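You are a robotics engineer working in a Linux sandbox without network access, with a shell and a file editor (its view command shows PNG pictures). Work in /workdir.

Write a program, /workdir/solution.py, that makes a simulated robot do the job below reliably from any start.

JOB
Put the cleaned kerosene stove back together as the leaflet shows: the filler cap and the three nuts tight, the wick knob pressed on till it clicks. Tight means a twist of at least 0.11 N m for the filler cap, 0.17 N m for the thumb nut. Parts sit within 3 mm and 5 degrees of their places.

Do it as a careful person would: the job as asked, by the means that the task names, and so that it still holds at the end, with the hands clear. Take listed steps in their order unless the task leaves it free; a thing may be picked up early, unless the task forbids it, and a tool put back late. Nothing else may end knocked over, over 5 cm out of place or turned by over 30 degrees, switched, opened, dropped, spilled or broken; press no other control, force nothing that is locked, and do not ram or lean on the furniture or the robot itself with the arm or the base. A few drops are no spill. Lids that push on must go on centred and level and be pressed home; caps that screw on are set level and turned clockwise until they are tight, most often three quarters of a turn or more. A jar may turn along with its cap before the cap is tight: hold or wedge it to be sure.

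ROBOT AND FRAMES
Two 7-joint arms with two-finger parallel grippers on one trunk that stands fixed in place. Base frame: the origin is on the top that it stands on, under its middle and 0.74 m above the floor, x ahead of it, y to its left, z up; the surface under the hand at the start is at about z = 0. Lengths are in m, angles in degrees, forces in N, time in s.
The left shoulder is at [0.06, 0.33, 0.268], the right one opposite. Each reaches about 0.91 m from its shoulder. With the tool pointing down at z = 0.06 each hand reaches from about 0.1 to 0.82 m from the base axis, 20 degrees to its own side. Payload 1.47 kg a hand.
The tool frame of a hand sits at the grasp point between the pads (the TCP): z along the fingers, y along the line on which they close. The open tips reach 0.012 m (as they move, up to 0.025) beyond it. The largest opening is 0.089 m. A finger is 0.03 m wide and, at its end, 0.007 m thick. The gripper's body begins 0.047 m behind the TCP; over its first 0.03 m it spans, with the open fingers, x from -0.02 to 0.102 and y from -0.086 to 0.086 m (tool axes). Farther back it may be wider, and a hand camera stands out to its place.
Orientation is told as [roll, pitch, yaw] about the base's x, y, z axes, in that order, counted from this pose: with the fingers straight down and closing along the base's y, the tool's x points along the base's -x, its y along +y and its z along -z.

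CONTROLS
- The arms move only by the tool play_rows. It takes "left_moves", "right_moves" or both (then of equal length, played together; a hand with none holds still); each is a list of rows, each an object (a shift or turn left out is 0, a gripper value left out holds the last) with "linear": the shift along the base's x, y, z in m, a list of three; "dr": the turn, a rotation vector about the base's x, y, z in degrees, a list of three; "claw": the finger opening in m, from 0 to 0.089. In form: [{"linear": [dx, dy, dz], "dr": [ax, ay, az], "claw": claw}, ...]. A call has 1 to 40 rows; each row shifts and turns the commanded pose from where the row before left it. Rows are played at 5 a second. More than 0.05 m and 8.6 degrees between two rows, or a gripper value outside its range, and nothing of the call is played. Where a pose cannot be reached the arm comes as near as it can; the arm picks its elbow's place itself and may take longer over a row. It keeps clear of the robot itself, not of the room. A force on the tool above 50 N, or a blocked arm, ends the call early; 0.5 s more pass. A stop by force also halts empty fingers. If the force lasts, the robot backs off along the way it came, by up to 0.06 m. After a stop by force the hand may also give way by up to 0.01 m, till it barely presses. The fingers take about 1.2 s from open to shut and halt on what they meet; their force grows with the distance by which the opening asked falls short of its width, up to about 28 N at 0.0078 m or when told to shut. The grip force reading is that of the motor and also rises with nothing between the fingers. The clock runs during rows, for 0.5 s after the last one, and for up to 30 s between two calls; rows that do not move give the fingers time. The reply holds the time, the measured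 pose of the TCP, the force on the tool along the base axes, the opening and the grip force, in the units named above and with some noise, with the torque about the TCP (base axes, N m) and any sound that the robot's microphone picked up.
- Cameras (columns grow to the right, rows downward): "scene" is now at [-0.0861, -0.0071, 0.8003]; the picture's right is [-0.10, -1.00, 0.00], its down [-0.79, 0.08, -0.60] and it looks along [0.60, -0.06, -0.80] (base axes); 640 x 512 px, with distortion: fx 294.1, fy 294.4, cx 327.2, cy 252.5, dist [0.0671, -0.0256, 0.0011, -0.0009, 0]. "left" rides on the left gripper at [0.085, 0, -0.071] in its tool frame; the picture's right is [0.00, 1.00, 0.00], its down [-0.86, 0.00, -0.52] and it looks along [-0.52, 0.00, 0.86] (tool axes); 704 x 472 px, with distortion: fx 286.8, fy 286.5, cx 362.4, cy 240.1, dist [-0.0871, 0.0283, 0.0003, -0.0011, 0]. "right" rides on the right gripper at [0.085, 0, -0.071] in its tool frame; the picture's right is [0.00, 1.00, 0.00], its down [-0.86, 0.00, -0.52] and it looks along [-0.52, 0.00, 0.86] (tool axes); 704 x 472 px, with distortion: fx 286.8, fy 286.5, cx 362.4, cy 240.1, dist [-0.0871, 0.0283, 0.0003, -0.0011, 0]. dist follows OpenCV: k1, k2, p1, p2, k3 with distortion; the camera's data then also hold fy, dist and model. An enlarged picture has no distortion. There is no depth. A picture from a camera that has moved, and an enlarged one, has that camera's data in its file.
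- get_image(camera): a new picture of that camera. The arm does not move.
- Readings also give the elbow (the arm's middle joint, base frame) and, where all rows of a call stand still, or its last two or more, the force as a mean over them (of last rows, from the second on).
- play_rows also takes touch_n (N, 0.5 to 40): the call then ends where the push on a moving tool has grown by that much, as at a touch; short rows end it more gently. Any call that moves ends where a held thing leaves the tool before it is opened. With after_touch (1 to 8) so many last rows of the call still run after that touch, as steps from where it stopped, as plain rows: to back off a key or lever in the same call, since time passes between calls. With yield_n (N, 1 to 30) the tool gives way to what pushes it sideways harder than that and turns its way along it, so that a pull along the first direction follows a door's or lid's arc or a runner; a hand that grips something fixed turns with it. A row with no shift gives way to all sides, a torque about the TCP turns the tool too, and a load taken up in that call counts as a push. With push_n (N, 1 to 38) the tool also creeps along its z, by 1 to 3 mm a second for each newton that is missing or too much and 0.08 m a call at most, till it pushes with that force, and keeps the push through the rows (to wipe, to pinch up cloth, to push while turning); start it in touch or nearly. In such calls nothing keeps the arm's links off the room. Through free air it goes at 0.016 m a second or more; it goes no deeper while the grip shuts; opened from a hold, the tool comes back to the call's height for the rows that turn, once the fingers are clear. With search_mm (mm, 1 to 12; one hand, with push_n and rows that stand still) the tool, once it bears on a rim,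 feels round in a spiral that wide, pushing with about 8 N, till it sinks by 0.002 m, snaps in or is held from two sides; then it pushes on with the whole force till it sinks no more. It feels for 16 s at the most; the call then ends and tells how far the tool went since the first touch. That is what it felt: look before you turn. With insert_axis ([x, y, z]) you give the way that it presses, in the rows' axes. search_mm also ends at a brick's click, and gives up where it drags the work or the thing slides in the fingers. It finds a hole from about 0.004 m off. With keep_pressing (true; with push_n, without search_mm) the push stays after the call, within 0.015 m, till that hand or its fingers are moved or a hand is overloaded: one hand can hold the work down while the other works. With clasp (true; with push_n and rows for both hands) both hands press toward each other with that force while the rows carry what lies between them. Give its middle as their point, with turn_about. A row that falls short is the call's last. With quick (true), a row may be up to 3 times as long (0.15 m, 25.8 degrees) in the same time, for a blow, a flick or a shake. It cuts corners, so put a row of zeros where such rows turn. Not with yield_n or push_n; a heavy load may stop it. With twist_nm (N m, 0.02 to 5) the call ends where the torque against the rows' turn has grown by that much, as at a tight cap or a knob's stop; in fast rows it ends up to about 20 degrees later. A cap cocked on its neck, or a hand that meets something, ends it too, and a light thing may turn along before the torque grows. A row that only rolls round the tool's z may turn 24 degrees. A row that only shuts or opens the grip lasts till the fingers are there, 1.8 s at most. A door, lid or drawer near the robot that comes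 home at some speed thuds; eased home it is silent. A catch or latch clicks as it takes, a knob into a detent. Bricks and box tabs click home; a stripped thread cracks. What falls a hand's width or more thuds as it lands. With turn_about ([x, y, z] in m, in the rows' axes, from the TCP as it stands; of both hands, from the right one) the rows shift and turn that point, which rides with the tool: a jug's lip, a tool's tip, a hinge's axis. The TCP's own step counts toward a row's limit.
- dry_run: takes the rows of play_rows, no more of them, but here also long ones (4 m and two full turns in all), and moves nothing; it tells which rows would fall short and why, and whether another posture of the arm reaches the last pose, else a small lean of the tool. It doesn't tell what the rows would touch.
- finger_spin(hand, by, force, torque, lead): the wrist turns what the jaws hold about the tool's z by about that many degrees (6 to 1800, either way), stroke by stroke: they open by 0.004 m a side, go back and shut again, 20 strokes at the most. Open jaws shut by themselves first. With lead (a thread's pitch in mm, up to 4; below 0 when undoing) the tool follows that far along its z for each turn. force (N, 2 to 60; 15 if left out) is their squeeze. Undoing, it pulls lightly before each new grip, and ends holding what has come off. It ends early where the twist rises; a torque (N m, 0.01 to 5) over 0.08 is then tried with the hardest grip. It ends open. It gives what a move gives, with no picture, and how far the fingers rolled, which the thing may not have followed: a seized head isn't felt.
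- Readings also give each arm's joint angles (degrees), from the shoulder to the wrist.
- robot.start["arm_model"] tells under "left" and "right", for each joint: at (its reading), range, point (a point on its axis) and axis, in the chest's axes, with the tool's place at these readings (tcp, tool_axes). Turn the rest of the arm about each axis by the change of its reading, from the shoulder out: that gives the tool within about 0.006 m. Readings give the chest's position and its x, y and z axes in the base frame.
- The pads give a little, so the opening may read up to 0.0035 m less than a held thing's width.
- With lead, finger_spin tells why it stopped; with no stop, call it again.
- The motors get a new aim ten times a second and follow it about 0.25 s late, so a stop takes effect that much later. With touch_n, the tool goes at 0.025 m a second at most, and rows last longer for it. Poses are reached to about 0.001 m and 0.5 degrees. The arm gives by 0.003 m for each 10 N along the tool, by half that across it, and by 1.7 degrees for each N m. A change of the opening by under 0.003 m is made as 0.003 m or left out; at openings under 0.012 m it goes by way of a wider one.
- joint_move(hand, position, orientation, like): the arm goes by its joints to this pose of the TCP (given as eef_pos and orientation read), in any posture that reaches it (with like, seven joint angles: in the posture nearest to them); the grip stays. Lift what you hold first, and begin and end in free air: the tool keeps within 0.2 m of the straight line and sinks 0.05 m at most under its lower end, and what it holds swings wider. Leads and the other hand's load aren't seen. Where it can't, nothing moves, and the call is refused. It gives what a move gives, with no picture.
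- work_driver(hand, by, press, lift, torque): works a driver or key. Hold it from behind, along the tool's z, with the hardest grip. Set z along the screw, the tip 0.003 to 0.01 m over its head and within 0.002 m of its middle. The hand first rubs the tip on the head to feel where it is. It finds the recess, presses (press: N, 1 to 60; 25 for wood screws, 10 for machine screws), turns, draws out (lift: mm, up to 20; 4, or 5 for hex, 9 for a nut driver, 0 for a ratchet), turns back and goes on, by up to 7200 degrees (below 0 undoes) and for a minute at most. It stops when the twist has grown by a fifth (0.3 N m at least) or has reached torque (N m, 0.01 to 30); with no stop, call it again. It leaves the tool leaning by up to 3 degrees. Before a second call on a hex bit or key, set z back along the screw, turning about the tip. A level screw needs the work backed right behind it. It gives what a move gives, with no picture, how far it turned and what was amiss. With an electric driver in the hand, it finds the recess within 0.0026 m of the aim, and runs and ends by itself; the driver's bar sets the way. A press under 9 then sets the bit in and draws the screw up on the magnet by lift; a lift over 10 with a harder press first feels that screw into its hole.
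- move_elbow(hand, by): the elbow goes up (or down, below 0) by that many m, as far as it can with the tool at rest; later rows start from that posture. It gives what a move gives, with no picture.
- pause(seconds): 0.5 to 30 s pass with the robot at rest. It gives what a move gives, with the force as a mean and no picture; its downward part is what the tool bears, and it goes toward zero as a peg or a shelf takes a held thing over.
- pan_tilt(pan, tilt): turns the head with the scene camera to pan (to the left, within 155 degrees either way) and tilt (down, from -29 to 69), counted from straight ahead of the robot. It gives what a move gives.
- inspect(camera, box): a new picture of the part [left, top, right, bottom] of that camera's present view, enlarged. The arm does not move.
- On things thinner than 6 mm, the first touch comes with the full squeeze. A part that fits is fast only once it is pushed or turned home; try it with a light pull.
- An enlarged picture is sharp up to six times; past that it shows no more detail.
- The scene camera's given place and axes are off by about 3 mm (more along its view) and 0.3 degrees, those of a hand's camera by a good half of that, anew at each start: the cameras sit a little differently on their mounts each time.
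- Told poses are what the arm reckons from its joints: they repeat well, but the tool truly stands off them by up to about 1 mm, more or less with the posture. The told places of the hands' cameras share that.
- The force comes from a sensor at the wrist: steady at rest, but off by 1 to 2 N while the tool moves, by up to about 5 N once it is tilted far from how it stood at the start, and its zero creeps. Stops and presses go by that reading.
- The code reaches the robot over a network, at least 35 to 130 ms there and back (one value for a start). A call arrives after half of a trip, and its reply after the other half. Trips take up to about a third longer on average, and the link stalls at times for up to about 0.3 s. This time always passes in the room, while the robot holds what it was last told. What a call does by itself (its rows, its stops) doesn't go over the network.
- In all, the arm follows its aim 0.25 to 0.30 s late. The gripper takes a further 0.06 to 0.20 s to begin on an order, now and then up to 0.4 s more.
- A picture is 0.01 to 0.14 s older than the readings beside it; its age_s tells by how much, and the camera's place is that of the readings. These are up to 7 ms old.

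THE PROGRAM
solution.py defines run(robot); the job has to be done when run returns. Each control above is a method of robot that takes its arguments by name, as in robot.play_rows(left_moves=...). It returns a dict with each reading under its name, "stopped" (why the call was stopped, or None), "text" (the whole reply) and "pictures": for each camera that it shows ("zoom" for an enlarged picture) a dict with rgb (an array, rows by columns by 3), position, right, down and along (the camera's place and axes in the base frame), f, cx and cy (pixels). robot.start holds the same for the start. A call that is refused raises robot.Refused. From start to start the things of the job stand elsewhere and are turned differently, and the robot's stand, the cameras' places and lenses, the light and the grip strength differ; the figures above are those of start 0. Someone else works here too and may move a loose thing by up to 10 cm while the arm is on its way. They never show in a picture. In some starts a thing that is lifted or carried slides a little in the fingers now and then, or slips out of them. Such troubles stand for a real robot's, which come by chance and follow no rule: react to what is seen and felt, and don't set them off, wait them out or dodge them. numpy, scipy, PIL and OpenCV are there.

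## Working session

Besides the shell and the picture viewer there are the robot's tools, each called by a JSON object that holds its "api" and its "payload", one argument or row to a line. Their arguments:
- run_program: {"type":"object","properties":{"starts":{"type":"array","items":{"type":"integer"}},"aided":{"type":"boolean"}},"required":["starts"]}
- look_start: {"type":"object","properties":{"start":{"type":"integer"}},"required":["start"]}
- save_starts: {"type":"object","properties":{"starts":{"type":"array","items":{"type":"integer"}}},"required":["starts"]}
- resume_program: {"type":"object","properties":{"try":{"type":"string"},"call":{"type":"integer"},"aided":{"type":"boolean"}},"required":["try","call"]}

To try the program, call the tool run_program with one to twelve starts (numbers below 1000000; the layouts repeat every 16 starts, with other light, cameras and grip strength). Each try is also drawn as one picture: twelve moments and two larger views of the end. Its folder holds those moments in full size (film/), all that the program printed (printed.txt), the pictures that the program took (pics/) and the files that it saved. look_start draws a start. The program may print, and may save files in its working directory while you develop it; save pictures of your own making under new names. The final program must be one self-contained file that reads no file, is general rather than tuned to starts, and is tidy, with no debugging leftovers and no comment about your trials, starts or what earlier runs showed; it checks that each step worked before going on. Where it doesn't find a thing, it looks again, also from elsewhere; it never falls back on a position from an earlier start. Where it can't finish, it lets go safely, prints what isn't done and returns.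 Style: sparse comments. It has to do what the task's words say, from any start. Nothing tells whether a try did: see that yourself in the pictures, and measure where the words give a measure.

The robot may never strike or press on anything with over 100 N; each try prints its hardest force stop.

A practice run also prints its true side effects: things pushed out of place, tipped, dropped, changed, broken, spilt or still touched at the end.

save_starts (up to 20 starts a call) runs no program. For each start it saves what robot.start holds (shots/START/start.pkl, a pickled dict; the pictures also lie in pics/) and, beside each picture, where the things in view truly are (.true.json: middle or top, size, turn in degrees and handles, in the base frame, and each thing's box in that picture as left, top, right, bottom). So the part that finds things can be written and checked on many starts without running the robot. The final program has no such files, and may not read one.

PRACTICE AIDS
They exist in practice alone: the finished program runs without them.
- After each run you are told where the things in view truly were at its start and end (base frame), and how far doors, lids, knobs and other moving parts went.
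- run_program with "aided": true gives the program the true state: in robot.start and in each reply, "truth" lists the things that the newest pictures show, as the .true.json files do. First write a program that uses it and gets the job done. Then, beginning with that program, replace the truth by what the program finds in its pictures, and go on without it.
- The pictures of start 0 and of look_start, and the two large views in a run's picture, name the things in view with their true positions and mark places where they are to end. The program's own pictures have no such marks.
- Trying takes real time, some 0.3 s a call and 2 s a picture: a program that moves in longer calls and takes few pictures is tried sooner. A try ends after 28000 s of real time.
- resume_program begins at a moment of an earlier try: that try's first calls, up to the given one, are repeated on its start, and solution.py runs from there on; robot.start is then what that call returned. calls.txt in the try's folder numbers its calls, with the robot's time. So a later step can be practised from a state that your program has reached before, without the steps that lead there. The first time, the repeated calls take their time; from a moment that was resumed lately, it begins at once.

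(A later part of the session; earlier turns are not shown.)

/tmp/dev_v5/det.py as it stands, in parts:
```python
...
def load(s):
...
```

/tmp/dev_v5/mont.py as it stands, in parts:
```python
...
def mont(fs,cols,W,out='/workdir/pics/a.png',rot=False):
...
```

{"api": "run_program", "payload": {
  "starts": [132,134,135,136,137,138,139,141,142,143]
}}

```text
start 132: the program ran to its end; ended at 1746 s after 990 calls; force stops 0; side effects: none; picture: runs/038_start132/film.png
truly, at the start (base frame, m): kerosene stove tank middle [0.509, 0.07, 0.094], turned 81.0 degrees; wick ring middle [0.636, -0.334, 0.031], turned 41.0 degrees; wick guide middle [0.582, -0.116, 0.027], turned 93.0 degrees; inner flame tube middle [0.566, -0.211, 0.043], turned 93.0 degrees; outer flame tube middle [0.454, -0.12, 0.042], turned 110.0 degrees; stove chimney middle [0.47, -0.345, 0.061], turned 162.0 degrees; stove top plate middle [0.493, 0.42, 0.035], turned 83.0 degrees; spacer post middle [0.654, -0.262, 0.064], turned 93.0 degrees; spacer post middle [0.65, -0.192, 0.064], turned 93.0 degrees; spacer post middle [0.646, -0.122, 0.064], turned 93.0 degrees; filler cap middle [0.494, 0.274, 0.013], turned -140.0 degrees; thumb nut middle [0.649, 0.282, 0.015], turned -110.0 degrees; thumb nut middle [0.659, 0.407, 0.015], turned -156.0 degrees; thumb nut middle [0.651, 0.458, 0.015], turned 83.0 degrees; stove leaflet middle [0.216, 0.024, 0.133], turned 84.0 degrees; second stove board middle [0.523, 0.417, 0.009], turned 83.0 degrees
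truly, at the end (base frame, m): kerosene stove tank middle [0.509, 0.07, 0.094], turned 81.0 degrees; wick ring middle [0.509, 0.071, 0.083], turned 87.0 degrees; wick guide middle [0.509, 0.071, 0.079], turned 47.0 degrees; inner flame tube middle [0.509, 0.07, 0.135], turned 130.0 degrees; outer flame tube middle [0.51, 0.071, 0.132], turned 121.0 degrees; stove chimney middle [0.509, 0.07, 0.113], turned -87.0 degrees; stove top plate middle [0.51, 0.07, 0.189], turned -39.0 degrees; spacer post middle [0.422, 0.084, 0.116], turned 132.0 degrees; spacer post middle [0.54, -0.011, 0.116], turned 110.0 degrees; spacer post middle [0.564, 0.139, 0.116], turned 134.0 degrees; filler cap middle [0.592, 0.058, 0.07], turned 129.0 degrees; wick knob middle [0.478, 0.149, 0.073], turned 20.0 degrees; thumb nut middle [0.422, 0.084, 0.183], turned -108.0 degrees; thumb nut middle [0.54, -0.012, 0.183], turned -158.0 degrees; thumb nut middle [0.564, 0.139, 0.183], turned 98.0 degrees; second stove board middle [0.523, 0.417, 0.009], turned 83.0 degrees
The stove is assembled.

start 134: the program ran to its end; ended at 1819 s after 1027 calls; force stops 0; side effects: none; picture: runs/038_start134/film.png
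truly, at the start (base frame, m): kerosene stove tank middle [0.608, 0.014, 0.094], turned -10.0 degrees; wick ring middle [0.63, -0.459, 0.031], turned 26.0 degrees; wick guide middle [0.525, -0.193, 0.027], turned 154.0 degrees; inner flame tube middle [0.594, -0.312, 0.043], turned -79.0 degrees; outer flame tube middle [0.433, -0.268, 0.042], turned 121.0 degrees; stove chimney middle [0.48, -0.445, 0.061], turned -106.0 degrees; stove top plate middle [0.51, 0.392, 0.025], turned -16.0 degrees; spacer post middle [0.675, -0.379, 0.064], turned 91.0 degrees; spacer post middle [0.674, -0.309, 0.064], turned 91.0 degrees; spacer post middle [0.672, -0.239, 0.064], turned 91.0 degrees; filler cap middle [0.59, 0.208, 0.016], turned -5.0 degrees; wick knob middle [0.677, 0.414, 0.017], turned 81.0 degrees; thumb nut middle [0.653, 0.247, 0.015], turned 81.0 degrees; thumb nut middle [0.666, 0.318, 0.015], turned 175.0 degrees; thumb nut middle [0.67, 0.357, 0.015], turned 81.0 degrees; stove leaflet middle [0.259, 0.028, 0.133], turned 88.0 degrees
truly, at the end (base frame, m): kerosene stove tank middle [0.608, 0.014, 0.094], turned -10.0 degrees; inner flame tube middle [0.608, 0.015, 0.135], turned -53.0 degrees; outer flame tube middle [0.608, 0.015, 0.132], turned -154.0 degrees; stove chimney middle [0.607, 0.014, 0.113], turned -18.0 degrees; stove top plate middle [0.608, 0.014, 0.189], turned -10.0 degrees; spacer post middle [0.675, -0.042, 0.116], turned 129.0 degrees; spacer post middle [0.525, -0.016, 0.116], turned 52.0 degrees; spacer post middle [0.623, 0.101, 0.116], turned 35.0 degrees; filler cap middle [0.593, -0.069, 0.07], turned -10.0 degrees; wick knob middle [0.686, 0.043, 0.073], turned 54.0 degrees; thumb nut middle [0.525, -0.016, 0.183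], turned 99.0 degrees; thumb nut middle [0.675, -0.042, 0.183], turned 151.0 degrees; thumb nut middle [0.623, 0.101, 0.183], turned 47.0 degrees; second stove board middle [0.541, 0.321, 0.009], turned 81.0 degrees; first stove board middle [0.559, -0.325, 0.019], turned 91.0 degrees
wick guide: the fingers met something beside it
inner flame tube: it is no longer there
The stove is assembled.

start 135: the program ran to its end; ended at 1735 s after 966 calls; force stops 0; side effects: none; picture: runs/038_start135/film.png
truly, at the start (base frame, m): kerosene stove tank middle [0.528, 0.046, 0.094], turned 83.0 degrees; wick ring middle [0.695, -0.376, 0.031], turned 84.0 degrees; wick guide middle [0.615, -0.177, 0.027], turned -63.0 degrees; inner flame tube middle [0.603, -0.268, 0.043], turned 94.0 degrees; outer flame tube middle [0.491, -0.231, 0.042], turned 61.0 degrees; stove chimney middle [0.466, -0.348, 0.061], turned 0.0 degrees; stove top plate middle [0.476, 0.331, 0.035], turned -95.0 degrees; spacer post middle [0.691, -0.317, 0.064], turned 94.0 degrees; spacer post middle [0.686, -0.247, 0.064], turned 94.0 degrees; spacer post middle [0.681, -0.177, 0.064], turned 94.0 degrees; filler cap middle [0.641, 0.224, 0.016], turned -143.0 degrees; wick knob middle [0.646, 0.443, 0.017], turned -177.0 degrees; thumb nut middle [0.701, 0.211, 0.01], turned 66.0 degrees; thumb nut middle [0.655, 0.342, 0.015], turned -96.0 degrees; thumb nut middle [0.672, 0.401, 0.015], turned 90.0 degrees; stove leaflet middle [0.228, 0.16, 0.133], turned 90.0 degrees
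truly, at the end (base frame, m): kerosene stove tank middle [0.528, 0.047, 0.094], turned 83.0 degrees; wick ring middle [0.528, 0.047, 0.083], turned 129.0 degrees; wick guide middle [0.528, 0.046, 0.079], turned 157.0 degrees; inner flame tube middle [0.528, 0.046, 0.135], turned 135.0 degrees; outer flame tube middle [0.528, 0.047, 0.132], turned 72.0 degrees; stove chimney middle [0.528, 0.047, 0.113], turned 103.0 degrees; stove top plate middle [0.528, 0.047, 0.189], turned -37.0 degrees; spacer post middle [0.441, 0.057, 0.116], turned 173.0 degrees; spacer post middle [0.563, -0.034, 0.116], turned 117.0 degrees; spacer post middle [0.58, 0.117, 0.116], turned 110.0 degrees; filler cap middle [0.612, 0.037, 0.07], turned -136.0 degrees; wick knob middle [0.495, 0.124, 0.073], turned 103.0 degrees; thumb nut middle [0.563, -0.034, 0.183], turned 104.0 degrees; thumb nut middle [0.441, 0.057, 0.183], turned -99.0 degrees; thumb nut middle [0.581, 0.117, 0.183], turned 96.0 degrees; second stove board middle [0.55, 0.345, 0.009], turned 90.0 degrees
wick ring: it is no longer there
The stove is assembled.

start 136: the program ran to its end; ended at 1941 s after 1057 calls; force stops 0; side effects: none; picture: runs/038_start136/film.png
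truly, at the start (base frame, m): kerosene stove tank middle [0.486, 0.07, 0.094], turned 101.0 degrees; wick ring middle [0.553, -0.25, 0.031], turned -84.0 degrees; wick guide middle [0.544, -0.134, 0.027], turned 74.0 degrees; inner flame tube middle [0.633, -0.337, 0.043], turned 15.0 degrees; outer flame tube middle [0.37, -0.129, 0.042], turned -80.0 degrees; stove chimney middle [0.442, -0.328, 0.061], turned 91.0 degrees; stove top plate middle [0.466, 0.408, 0.035], turned 85.0 degrees; spacer post middle [0.615, -0.27, 0.064], turned 90.0 degrees; spacer post middle [0.615, -0.2, 0.064], turned 90.0 degrees; spacer post middle [0.615, -0.13, 0.064], turned 90.0 degrees; filler cap middle [0.606, 0.282, 0.016], turned 85.0 degrees; wick knob middle [0.625, 0.508, 0.017], turned 85.0 degrees; thumb nut middle [0.612, 0.339, 0.015], turned 85.0 degrees; thumb nut middle [0.508, 0.254, 0.007], turned -96.0 degrees; thumb nut middle [0.546, 0.543, 0.011], turned -117.0 degrees; stove leaflet middle [0.188, -0.02, 0.133], turned 94.0 degrees
truly, at the end (base frame, m): kerosene stove tank middle [0.486, 0.07, 0.094], turned 100.0 degrees; wick ring middle [0.486, 0.07, 0.083], turned 4.0 degrees; wick guide middle [0.487, 0.07, 0.079], turned -47.0 degrees; inner flame tube middle [0.486, 0.07, 0.135], turned 88.0 degrees; outer flame tube middle [0.486, 0.07, 0.132], turned -85.0 degrees; stove chimney middle [0.486, 0.07, 0.113], turned 143.0 degrees; stove top plate middle [0.486, 0.07, 0.189], turned -20.0 degrees; spacer post middle [0.4, 0.054, 0.116], turned -154.0 degrees; spacer post middle [0.543, 0.003, 0.116], turned -173.0 degrees; spacer post middle [0.516, 0.153, 0.116], turned -151.0 degrees; filler cap middle [0.569, 0.085, 0.07], turned 78.0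 degrees; wick knob middle [0.432, 0.134, 0.073], turned 26.0 degrees; thumb nut middle [0.516, 0.153, 0.183], turned 138.0 degrees; thumb nut middle [0.399, 0.054, 0.183], turned -133.0 degrees; thumb nut middle [0.543, 0.003, 0.183], turned -179.0 degrees; second stove board middle [0.496, 0.405, 0.009], turned 85.0 degrees
wick guide: it slipped out of the fingers
thumb nut: it slipped out of the fingers
thumb nut: it slipped out of the fingers
The stove is assembled.

start 137: the program ran to its end; ended at 2008 s after 1201 calls; force stops 0; side effects: none; picture: runs/038_start137/film.png
truly, at the start (base frame, m): kerosene stove tank middle [0.521, 0.112, 0.094], turned -102.0 degrees; wick ring middle [0.543, -0.29, 0.031], turned -15.0 degrees; wick guide middle [0.591, -0.079, 0.025], turned -125.0 degrees; inner flame tube middle [0.464, -0.089, 0.043], turned 112.0 degrees; outer flame tube middle [0.419, -0.171, 0.042], turned -16.0 degrees; stove chimney middle [0.403, -0.33, 0.058], turned -31.0 degrees; stove top plate middle [0.513, 0.393, 0.035], turned 90.0 degrees; spacer post middle [0.653, -0.282, 0.064], turned 86.0 degrees; spacer post middle [0.657, -0.212, 0.064], turned 86.0 degrees; spacer post middle [0.662, -0.143, 0.064], turned 86.0 degrees; filler cap middle [0.663, 0.28, 0.016], turned 90.0 degrees; wick knob middle [0.663, 0.506, 0.017], turned 90.0 degrees; thumb nut middle [0.665, 0.337, 0.015], turned 90.0 degrees; thumb nut middle [0.665, 0.393, 0.015], turned 90.0 degrees; thumb nut middle [0.665, 0.449, 0.015], turned 90.0 degrees; stove leaflet middle [0.225, -0.006, 0.133], turned 81.0 degrees
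truly, at the end (base frame, m): kerosene stove tank middle [0.521, 0.112, 0.094], turned -102.0 degrees; wick ring middle [0.522, 0.112, 0.083], turned 0.0 degrees; wick guide middle [0.521, 0.112, 0.079], turned -157.0 degrees; inner flame tube middle [0.522, 0.113, 0.135], turned 82.0 degrees; outer flame tube middle [0.521, 0.112, 0.132], turned 23.0 degrees; stove chimney middle [0.521, 0.113, 0.113], turned 50.0 degrees; stove top plate middle [0.521, 0.113, 0.189], turned 18.0 degrees; spacer post middle [0.493, 0.196, 0.116], turned 116.0 degrees; spacer post middle [0.462, 0.047, 0.116], turned 110.0 degrees; spacer post middle [0.608, 0.094, 0.116], turned 60.0 degrees; filler cap middle [0.439, 0.13, 0.07], turned 78.0 degrees; wick knob middle [0.547, 0.033, 0.073], turned 52.0 degrees; thumb nut middle [0.607, 0.094, 0.183], turned 109.0 degrees; thumb nut middle [0.494, 0.196, 0.183], turned 103.0 degrees; thumb nut middle [0.462, 0.047, 0.183], turned 99.0 degrees; second stove board middle [0.543, 0.393, 0.009], turned 90.0 degrees
The stove is assembled.

start 138: the program ran to its end; ended at 1894 s after 1093 calls; force stops 0; side effects: none; picture: runs/038_start138/film.png
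truly, at the start (base frame, m): kerosene stove tank middle [0.532, 0.015, 0.094], turned -83.0 degrees; wick ring middle [0.653, -0.412, 0.031], turned -95.0 degrees; wick guide middle [0.555, -0.171, 0.027], turned -49.0 degrees; inner flame tube middle [0.537, -0.325, 0.043], turned 136.0 degrees; outer flame tube middle [0.442, -0.31, 0.042], turned -56.0 degrees; stove chimney middle [0.469, -0.44, 0.061], turned 75.0 degrees; stove top plate middle [0.482, 0.367, 0.031], turned 161.0 degrees; spacer post middle [0.658, -0.356, 0.064], turned 92.0 degrees; spacer post middle [0.656, -0.286, 0.064], turned 92.0 degrees; spacer post middle [0.653, -0.216, 0.064], turned 92.0 degrees; filler cap middle [0.504, 0.191, 0.016], turned -86.0 degrees; wick knob middle [0.651, 0.402, 0.017], turned 89.0 degrees; thumb nut middle [0.595, 0.171, 0.015], turned 35.0 degrees; thumb nut middle [0.677, 0.242, 0.011], turned -154.0 degrees; thumb nut middle [0.679, 0.325, 0.011], turned 173.0 degrees; second stove board middle [0.529, 0.291, 0.009], turned 89.0 degrees
truly, at the end (base frame, m): kerosene stove tank middle [0.532, 0.016, 0.094], turned -83.0 degrees; wick ring middle [0.532, 0.016, 0.083], turned 37.0 degrees; wick guide middle [0.532, 0.016, 0.079], turned -21.0 degrees; inner flame tube middle [0.532, 0.016, 0.135], turned 173.0 degrees; outer flame tube middle [0.533, 0.016, 0.132], turned -10.0 degrees; stove chimney middle [0.532, 0.016, 0.113], turned -170.0 degrees; stove top plate middle [0.532, 0.016, 0.189], turned 157.0 degrees; spacer post middle [0.479, 0.087, 0.116], turned 137.0 degrees; spacer post middle [0.497, -0.066, 0.116], turned 116.0 degrees; spacer post middle [0.619, 0.027, 0.116], turned -166.0 degrees; filler cap middle [0.449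, 0.005, 0.07], turned 130.0 degrees; wick knob middle [0.583, -0.051, 0.073], turned 27.0 degrees; thumb nut middle [0.479, 0.086, 0.183], turned 0.0 degrees; thumb nut middle [0.619, 0.027, 0.183], turned -125.0 degrees; thumb nut middle [0.498, -0.065, 0.183], turned 174.0 degrees; first stove board middle [0.541, -0.305, 0.019], turned 92.0 degrees
filler cap: the fingers met something beside it
The stove is assembled.

start 139: the program ran to its end; ended at 2139 s after 1236 calls; force stops 0; side effects: none; picture: runs/038_start139/film.png
truly, at the start (base frame, m): kerosene stove tank middle [0.631, 0.019, 0.094], turned -82.0 degrees; wick ring middle [0.628, -0.408, 0.029], turned 0.0 degrees; wick guide middle [0.592, -0.186, 0.027], turned 85.0 degrees; inner flame tube middle [0.629, -0.321, 0.043], turned 179.0 degrees; outer flame tube middle [0.419, -0.217, 0.042], turned -159.0 degrees; stove chimney middle [0.445, -0.395, 0.059], turned -18.0 degrees; stove top plate middle [0.52, 0.345, 0.035], turned 90.0 degrees; spacer post middle [0.68, -0.312, 0.064], turned 98.0 degrees; spacer post middle [0.67, -0.243, 0.064], turned 98.0 degrees; spacer post middle [0.66, -0.173, 0.064], turned 98.0 degrees; filler cap middle [0.546, 0.2, 0.013], turned 151.0 degrees; wick knob middle [0.699, 0.428, 0.014], turned 121.0 degrees; thumb nut middle [0.672, 0.289, 0.015], turned 90.0 degrees; thumb nut middle [0.536, 0.488, 0.009], turned 167.0 degrees; thumb nut middle [0.629, 0.489, 0.009], turned -69.0 degrees; stove leaflet middle [0.229, 0.026, 0.133], turned 94.0 degrees
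truly, at the end (base frame, m): kerosene stove tank middle [0.63, 0.018, 0.094], turned -83.0 degrees; wick ring middle [0.631, 0.018, 0.083], turned 148.0 degrees; wick guide middle [0.631, 0.017, 0.079], turned 9.0 degrees; inner flame tube middle [0.631, 0.018, 0.135], turned 148.0 degrees; outer flame tube middle [0.631, 0.017, 0.132], turned -177.0 degrees; stove chimney middle [0.63, 0.018, 0.113], turned 78.0 degrees; stove top plate middle [0.631, 0.018, 0.189], turned 37.0 degrees; spacer post middle [0.718, 0.03, 0.116], turned 31.0 degrees; spacer post middle [0.577, 0.088, 0.116], turned 72.0 degrees; spacer post middle [0.597, -0.063, 0.116], turned 128.0 degrees; filler cap middle [0.547, 0.007, 0.07], turned -93.0 degrees; wick knob middle [0.681, -0.049, 0.073], turned -129.0 degrees; thumb nut middle [0.577, 0.088, 0.183], turned 115.0 degrees; thumb nut middle [0.717, 0.029, 0.183], turned 68.0 degrees; thumb nut middle [0.596, -0.063, 0.183], turned -141.0 degrees; second stove board middle [0.55, 0.345, 0.009], turned 90.0 degrees
The stove is assembled.

start 141: the program ran to its end; ended at 1802 s after 1010 calls; force stops 0; side effects: none; picture: runs/038_start141/film.png
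truly, at the start (base frame, m): kerosene stove tank middle [0.513, -0.064, 0.094], turned 103.0 degrees; wick ring middle [0.668, -0.469, 0.031], turned -41.0 degrees; wick guide middle [0.424, -0.33, 0.027], turned 4.0 degrees; inner flame tube middle [0.528, -0.32, 0.043], turned -109.0 degrees; outer flame tube middle [0.412, -0.253, 0.042], turned -83.0 degrees; stove chimney middle [0.502, -0.514, 0.06], turned 180.0 degrees; stove top plate middle [0.52, 0.245, 0.035], turned 90.0 degrees; spacer post middle [0.654, -0.405, 0.064], turned 95.0 degrees; spacer post middle [0.648, -0.335, 0.064], turned 95.0 degrees; spacer post middle [0.641, -0.265, 0.064], turned 95.0 degrees; filler cap middle [0.681, 0.327, 0.016], turned -138.0 degrees; wick knob middle [0.678, 0.275, 0.017], turned -163.0 degrees; thumb nut middle [0.672, 0.189, 0.015], turned 90.0 degrees; thumb nut middle [0.459, 0.101, 0.009], turned 21.0 degrees; thumb nut middle [0.571, 0.388, 0.01], turned 40.0 degrees; second stove board middle [0.55, 0.245, 0.009], turned 90.0 degrees
truly, at the end (base frame, m): kerosene stove tank middle [0.511, -0.064, 0.094], turned 102.0 degrees; wick ring middle [0.511, -0.064, 0.083], turned 15.0 degrees; inner flame tube middle [0.511, -0.064, 0.135], turned -80.0 degrees; outer flame tube middle [0.51, -0.063, 0.132], turned -72.0 degrees; stove chimney middle [0.511, -0.063, 0.113], turned -44.0 degrees; stove top plate middle [0.511, -0.064, 0.189], turned 102.0 degrees; spacer post middle [0.425, -0.083, 0.116], turned 148.0 degrees; spacer post middle [0.571, -0.13, 0.116], turned 135.0 degrees; spacer post middle [0.538, 0.02, 0.116], turned 58.0 degrees; filler cap middle [0.594, -0.046, 0.07], turned -122.0 degrees; wick knob middle [0.455, -0.002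, 0.073], turned 158.0 degrees; thumb nut middle [0.425, -0.083, 0.183], turned 110.0 degrees; thumb nut middle [0.57, -0.129, 0.183], turned -3.0 degrees; thumb nut middle [0.538, 0.02, 0.183], turned -32.0 degrees; first stove board middle [0.534, -0.361, 0.019], turned 95.0 degrees; second stove board middle [0.55, 0.245, 0.009], turned 90.0 degrees
The stove is assembled.

start 142: the program ran to its end; ended at 2250 s after 1386 calls; force stops 0; side effects: none; picture: runs/038_start142/film.png
truly, at the start (base frame, m): kerosene stove tank middle [0.573, -0.066, 0.094], turned -174.0 degrees; wick ring middle [0.567, -0.53, 0.028], turned 48.0 degrees; wick guide middle [0.568, -0.262, 0.027], turned -59.0 degrees; inner flame tube middle [0.548, -0.352, 0.043], turned 19.0 degrees; outer flame tube middle [0.462, -0.261, 0.042], turned -104.0 degrees; stove chimney middle [0.426, -0.482, 0.061], turned 11.0 degrees; stove top plate middle [0.462, 0.37, 0.03], turned 160.0 degrees; spacer post middle [0.626, -0.439, 0.064], turned 86.0 degrees; spacer post middle [0.631, -0.369, 0.064], turned 86.0 degrees; spacer post middle [0.636, -0.3, 0.064], turned 86.0 degrees; filler cap middle [0.652, 0.157, 0.016], turned 85.0 degrees; wick knob middle [0.67, 0.383, 0.017], turned 85.0 degrees; thumb nut middle [0.687, 0.211, 0.01], turned 65.0 degrees; thumb nut middle [0.663, 0.27, 0.015], turned 85.0 degrees; thumb nut middle [0.667, 0.326, 0.015], turned 85.0 degrees; stove leaflet middle [0.229, -0.106, 0.133], turned 90.0 degrees
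truly, at the end (base frame, m): kerosene stove tank middle [0.573, -0.066, 0.094], turned -174.0 degrees; wick guide middle [0.573, -0.066, 0.079], turned -116.0 degrees; inner flame tube middle [0.573, -0.065, 0.135], turned 52.0 degrees; outer flame tube middle [0.573, -0.065, 0.132], turned -75.0 degrees; stove chimney middle [0.573, -0.065, 0.113], turned 48.0 degrees; stove top plate middle [0.573, -0.065, 0.189], turned 66.0 degrees; spacer post middle [0.645, -0.014, 0.116], turned 179.0 degrees; spacer post middle [0.493, -0.03, 0.116], turned -168.0 degrees; spacer post middle [0.581, -0.153, 0.116], turned 41.0 degrees; filler cap middle [0.564, 0.018, 0.07], turned -115.0 degrees; wick knob middle [0.504, -0.115, 0.073], turned 114.0 degrees; thumb nut middle [0.581, -0.153, 0.183], turned 59.0 degrees; thumb nut middle [0.644, -0.014, 0.183], turned 98.0 degrees; thumb nut middle [0.493, -0.029, 0.183], turned 84.0 degrees; first stove board middle [0.515, -0.376, 0.019], turned 86.0 degrees; second stove board middle [0.541, 0.28, 0.009], turned 85.0 degrees
The stove is assembled.

start 143: the program ran to its end; ended at 2077 s after 1244 calls; force stops 0; side effects: none; picture: runs/038_start143/film.png
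truly, at the start (base frame, m): kerosene stove tank middle [0.502, -0.063, 0.094], turned 84.0 degrees; wick ring middle [0.572, -0.506, 0.029], turned 61.0 degrees; wick guide middle [0.543, -0.242, 0.027], turned 161.0 degrees; inner flame tube middle [0.491, -0.536, 0.021], turned 16.0 degrees; outer flame tube middle [0.438, -0.251, 0.042], turned 56.0 degrees; stove chimney middle [0.418, -0.398, 0.061], turned 152.0 degrees; stove top plate middle [0.52, 0.319, 0.025], turned 1.0 degrees; spacer post middle [0.656, -0.41, 0.064], turned 94.0 degrees; spacer post middle [0.651, -0.34, 0.064], turned 94.0 degrees; spacer post middle [0.646, -0.271, 0.064], turned 94.0 degrees; filler cap middle [0.545, 0.106, 0.013], turned -146.0 degrees; wick knob middle [0.671, 0.38, 0.017], turned 59.0 degrees; thumb nut middle [0.627, 0.103, 0.009], turned -37.0 degrees; thumb nut middle [0.686, 0.171, 0.015], turned 93.0 degrees; thumb nut middle [0.692, 0.323, 0.015], turned -132.0 degrees; stove leaflet middle [0.234, 0.025, 0.133], turned 80.0 degrees
truly, at the end (base frame, m): kerosene stove tank middle [0.502, -0.063, 0.094], turned 85.0 degrees; wick ring middle [0.502, -0.063, 0.083], turned 142.0 degrees; wick guide middle [0.502, -0.062, 0.079], turned 106.0 degrees; inner flame tube middle [0.503, -0.063, 0.135], turned 83.0 degrees; outer flame tube middle [0.502, -0.062, 0.132], turned 88.0 degrees; stove chimney middle [0.502, -0.063, 0.113], turned -97.0 degrees; stove top plate middle [0.502, -0.063, 0.189], turned -35.0 degrees; spacer post middle [0.415, -0.055, 0.116], turned 60.0 degrees; spacer post middle [0.553, 0.01, 0.116], turned 169.0 degrees; spacer post middle [0.539, -0.142, 0.116], turned 105.0 degrees; filler cap middle [0.586, -0.07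, 0.07], turned 140.0 degrees; wick knob middle [0.467, 0.014, 0.073], turned -7.0 degrees; thumb nut middle [0.539, -0.142, 0.183], turned 16.0 degrees; thumb nut middle [0.414, -0.055, 0.183], turned 111.0 degrees; thumb nut middle [0.553, 0.009, 0.183], turned -130.0 degrees; first stove board middle [0.537, -0.363, 0.019], turned 94.0 degrees
The stove is assembled.
```

```bash
cd /workdir; cmp solution.py /tmp/solution_v5.py && echo same; for d in runs/037_* runs/038_*; do cmp -s $d/solution.py solution.py || echo differs $d; done; grep -n "open(\|pickle\|imwrite\|imread\|truth\|np\.load\|np\.save\|print(\|#" solution.py; sed -n 1,15p solution.py; for n in 134 141 142; do echo $n; ls runs/038_start$n/film | tr '\n' ' '; echo; done; cat dev/mont.py
```

```text
same
498:    # Its perforations can lead a coarse fit astray, and its ends look much alike.
1070:        # A fit can take one edge of a rod for the other, so several turns are tried.
1659:                print(f"{name}: {trouble}")
1688:        print(trouble)
1692:        print(trouble)
1694:    print("Not done: " + ", ".join(left) if left else "The stove is assembled.")
"""Reassembles the kerosene stove in the leaflet's order."""
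import copy
import functools
import itertools
import re

import cv2
import numpy as np
from scipy import ndimage
from scipy.spatial.transform import Rotation

MM = 0.001
X, Y, Z = np.eye(3)
DOWN = np.diag([-1.0, 1.0, -1.0])

134
00_0s.png 01_61s.png 02_100s.png 03_183s.png 04_285s.png 05_443s.png 06_612s.png 07_838s.png 08_1034s.png 09_1271s.png 10_1488s.png 11_1819s.png 
141
00_0s.png 01_50s.png 02_134s.png 03_193s.png 04_308s.png 05_426s.png 06_655s.png 07_905s.png 08_1117s.png 09_1304s.png 10_1606s.png 11_1802s.png 
142
00_0s.png 01_64s.png 02_132s.png 03_215s.png 04_343s.png 05_528s.png 06_800s.png 07_1042s.png 08_1282s.png 09_1496s.png 10_1840s.png 11_2250s.png 
import sys,glob
from PIL import Image, ImageDraw
def mont(fs,cols,W,out='/workdir/pics/a.png',rot=False):
    ims=[Image.open(f).convert('RGB') for f in fs]
    H=int(W*474/704)
    rows=(len(ims)+cols-1)//cols
    m=Image.new('RGB',(W*cols,H*rows))
    for k,(f,im) in enumerate(zip(fs,ims)):
        if rot: im=im.rotate(180)
        im.thumbnail((W,H),Image.LANCZOS)
        ImageDraw.Draw(im).text((3,3),f.split('/')[-1][:-4],fill=(255,255,0))
        m.paste(im,((k%cols)*W,(k//cols)*H))
    m.save(out)
if __name__=='__main__':
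    run=sorted(glob.glob('/workdir/runs/%s*'%sys.argv[1]))[-1]
    cols,W=int(sys.argv[2]),int(sys.argv[3])
    fs=[]
    for a in sys.argv[4:]:
        if '-' in a:
            lo,hi=map(int,a.split('-')); fs+=[f for f in sorted(glob.glob(run+'/pics/*.png')) if lo<=int(f.split('/')[-1].split('_')[0])<=hi]
        else: fs+=sorted(glob.glob(run+'/pics/%03d_*.png'%int(a)))
    mont(fs,cols,W)
```

View /workdir/runs/038_start134/film.png

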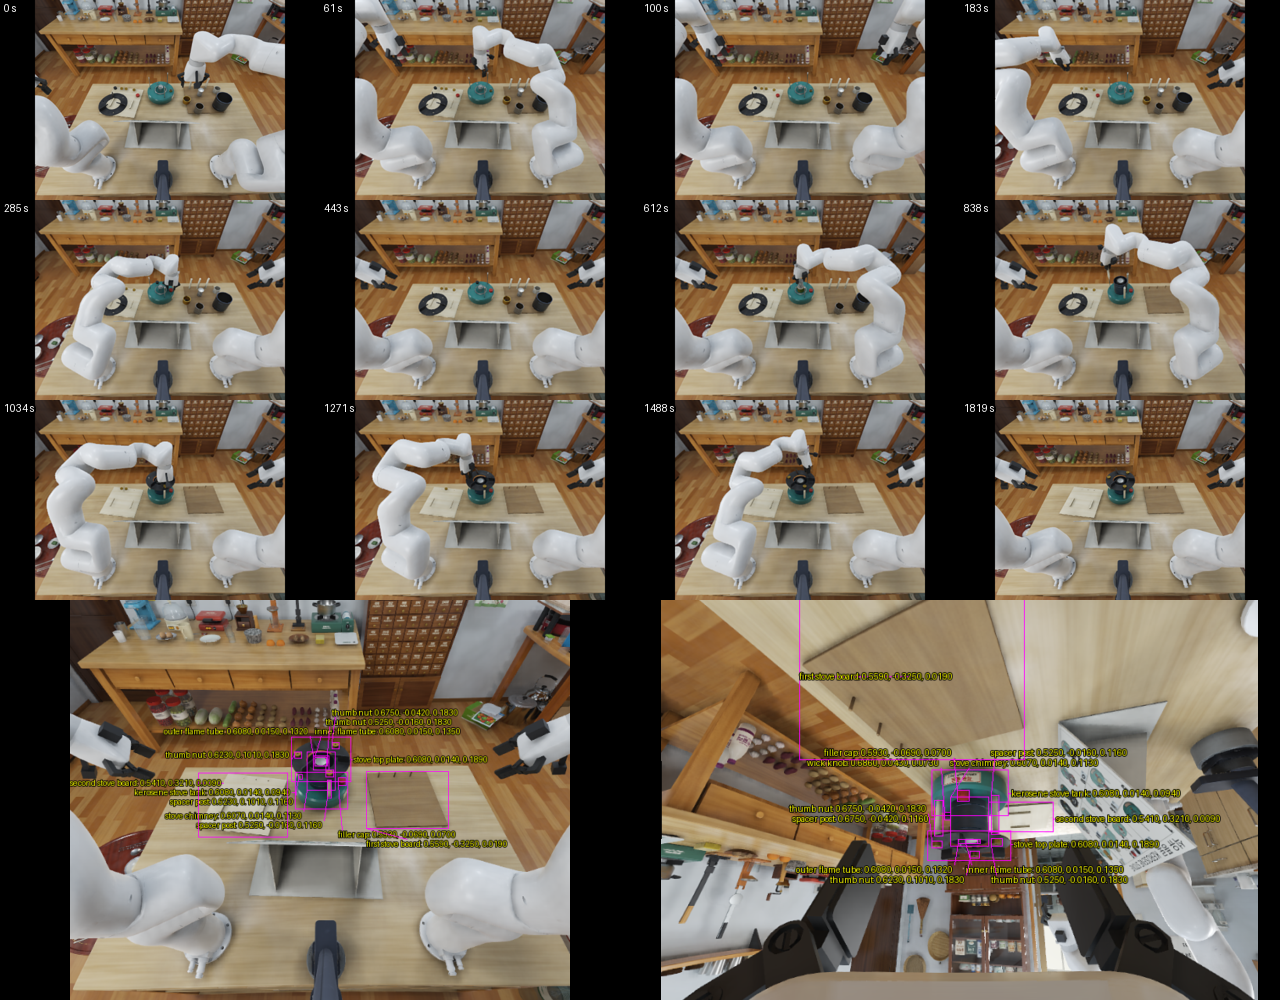

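```bash
cd /workdir/dev; cat > p30.py <<'EOF'
import glob,json,numpy as np
from mont import mont
fs=[]
for n,c in ((134,(0.608,0.014)),(141,(0.513,-0.064)),(142,(0.573,-0.066))):
    ps=sorted(glob.glob(f'/workdir/runs/038_start{n}/pics/*_zoom.png'),key=lambda f:int(f.split('/')[-1].split('_')[0]))
    keep=[]
    for f in ps:
        j=json.load(open(f[:-3]+'json')); p=np.array(j['position'])
        if np.hypot(*(p[:2]-c))<0.12 or j['f']<600: continue
        R=np.c_[j['right'],j['down'],j['along']]; q=R.T@(np.array([*c,0.08])-p); uv=np.array([j['cx'],j['cy']])+j['f']*q[:2]/q[2]
        if np.abs(uv-[352,236]).max()<22 and abs(p[1])>0.4: keep.append(f)
    print(n,[f.split('/')[-1][:-9] for f in keep]); fs+=(keep+keep[-1:]*3)[:3]
mont(fs,3,600)
EOF
python3 p30.py
```

```text
134 ['317', '366']
141 ['285', '322']
142 ['328', '368']
```

View /workdir/pics/a.png

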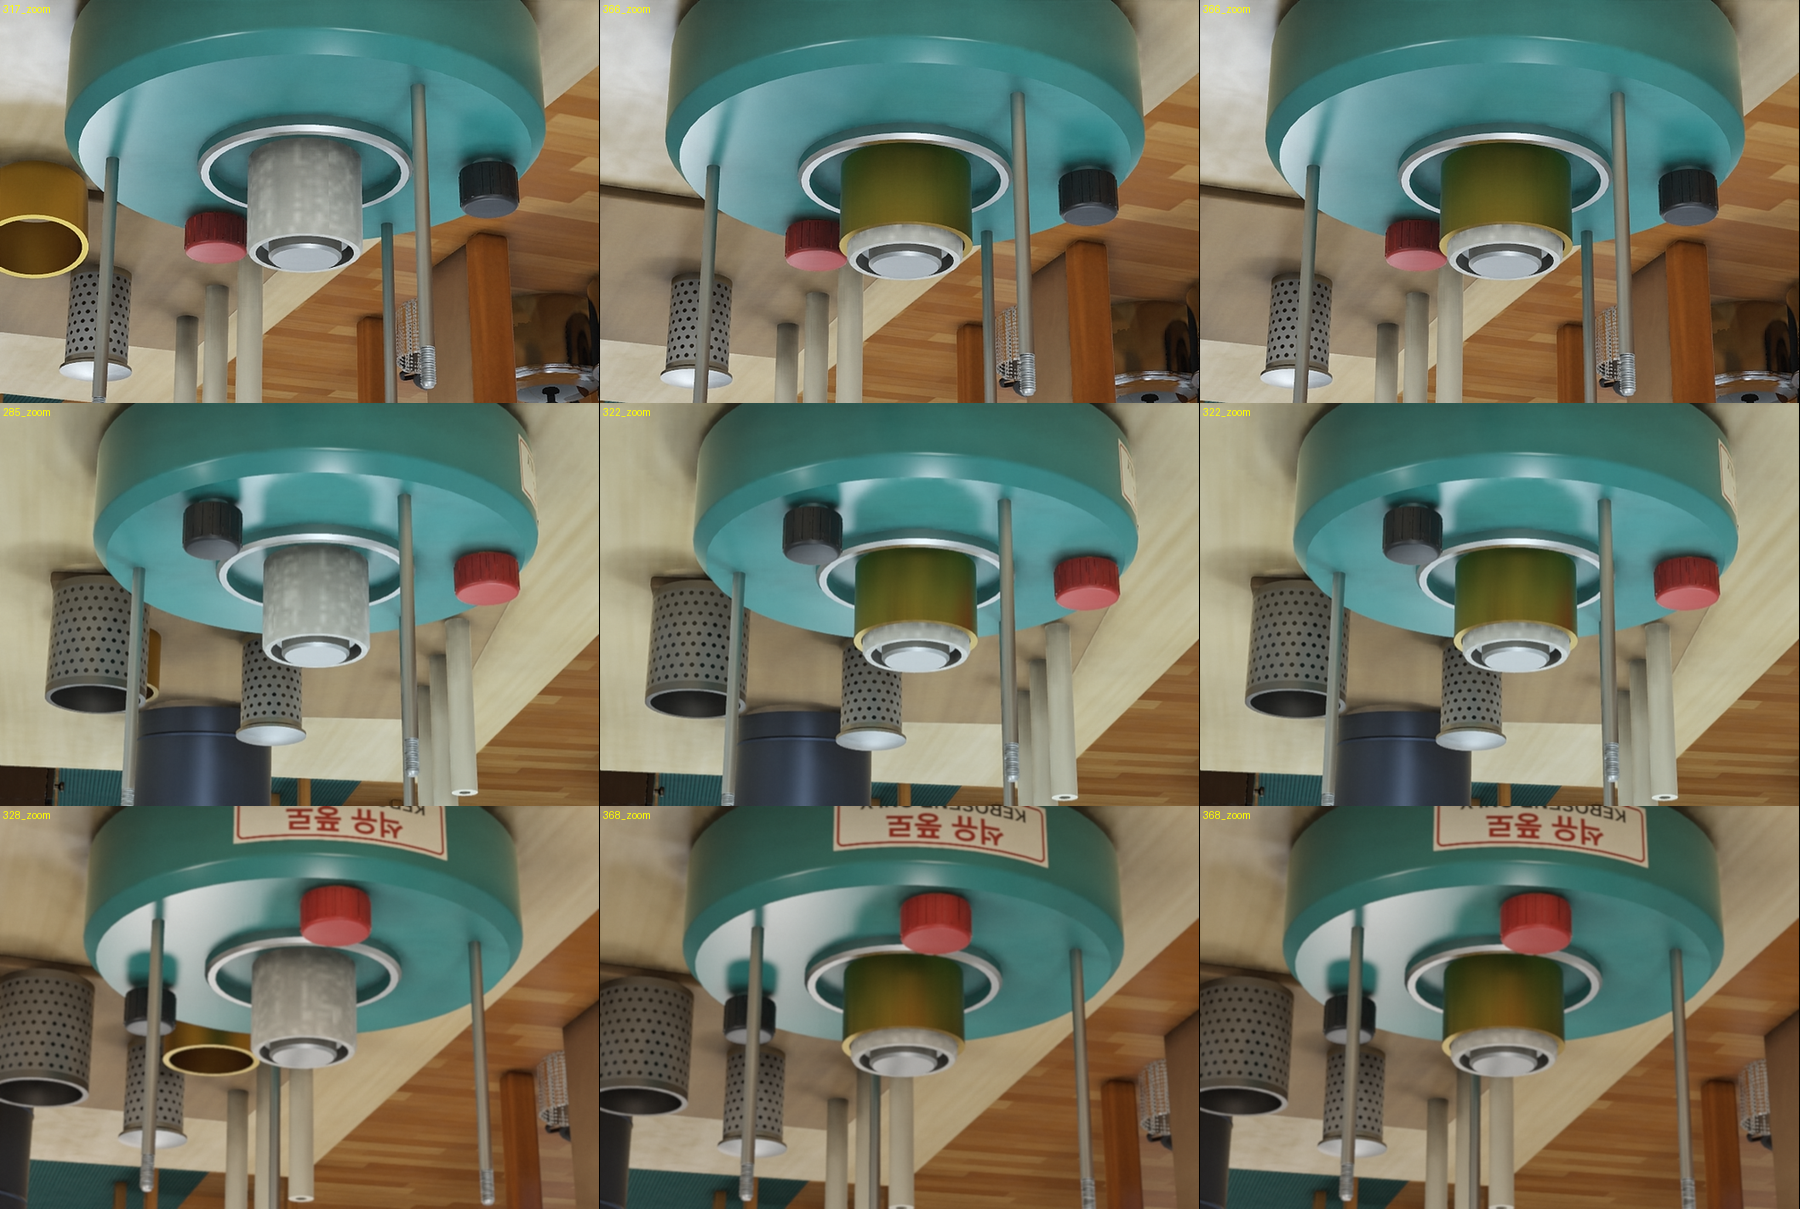

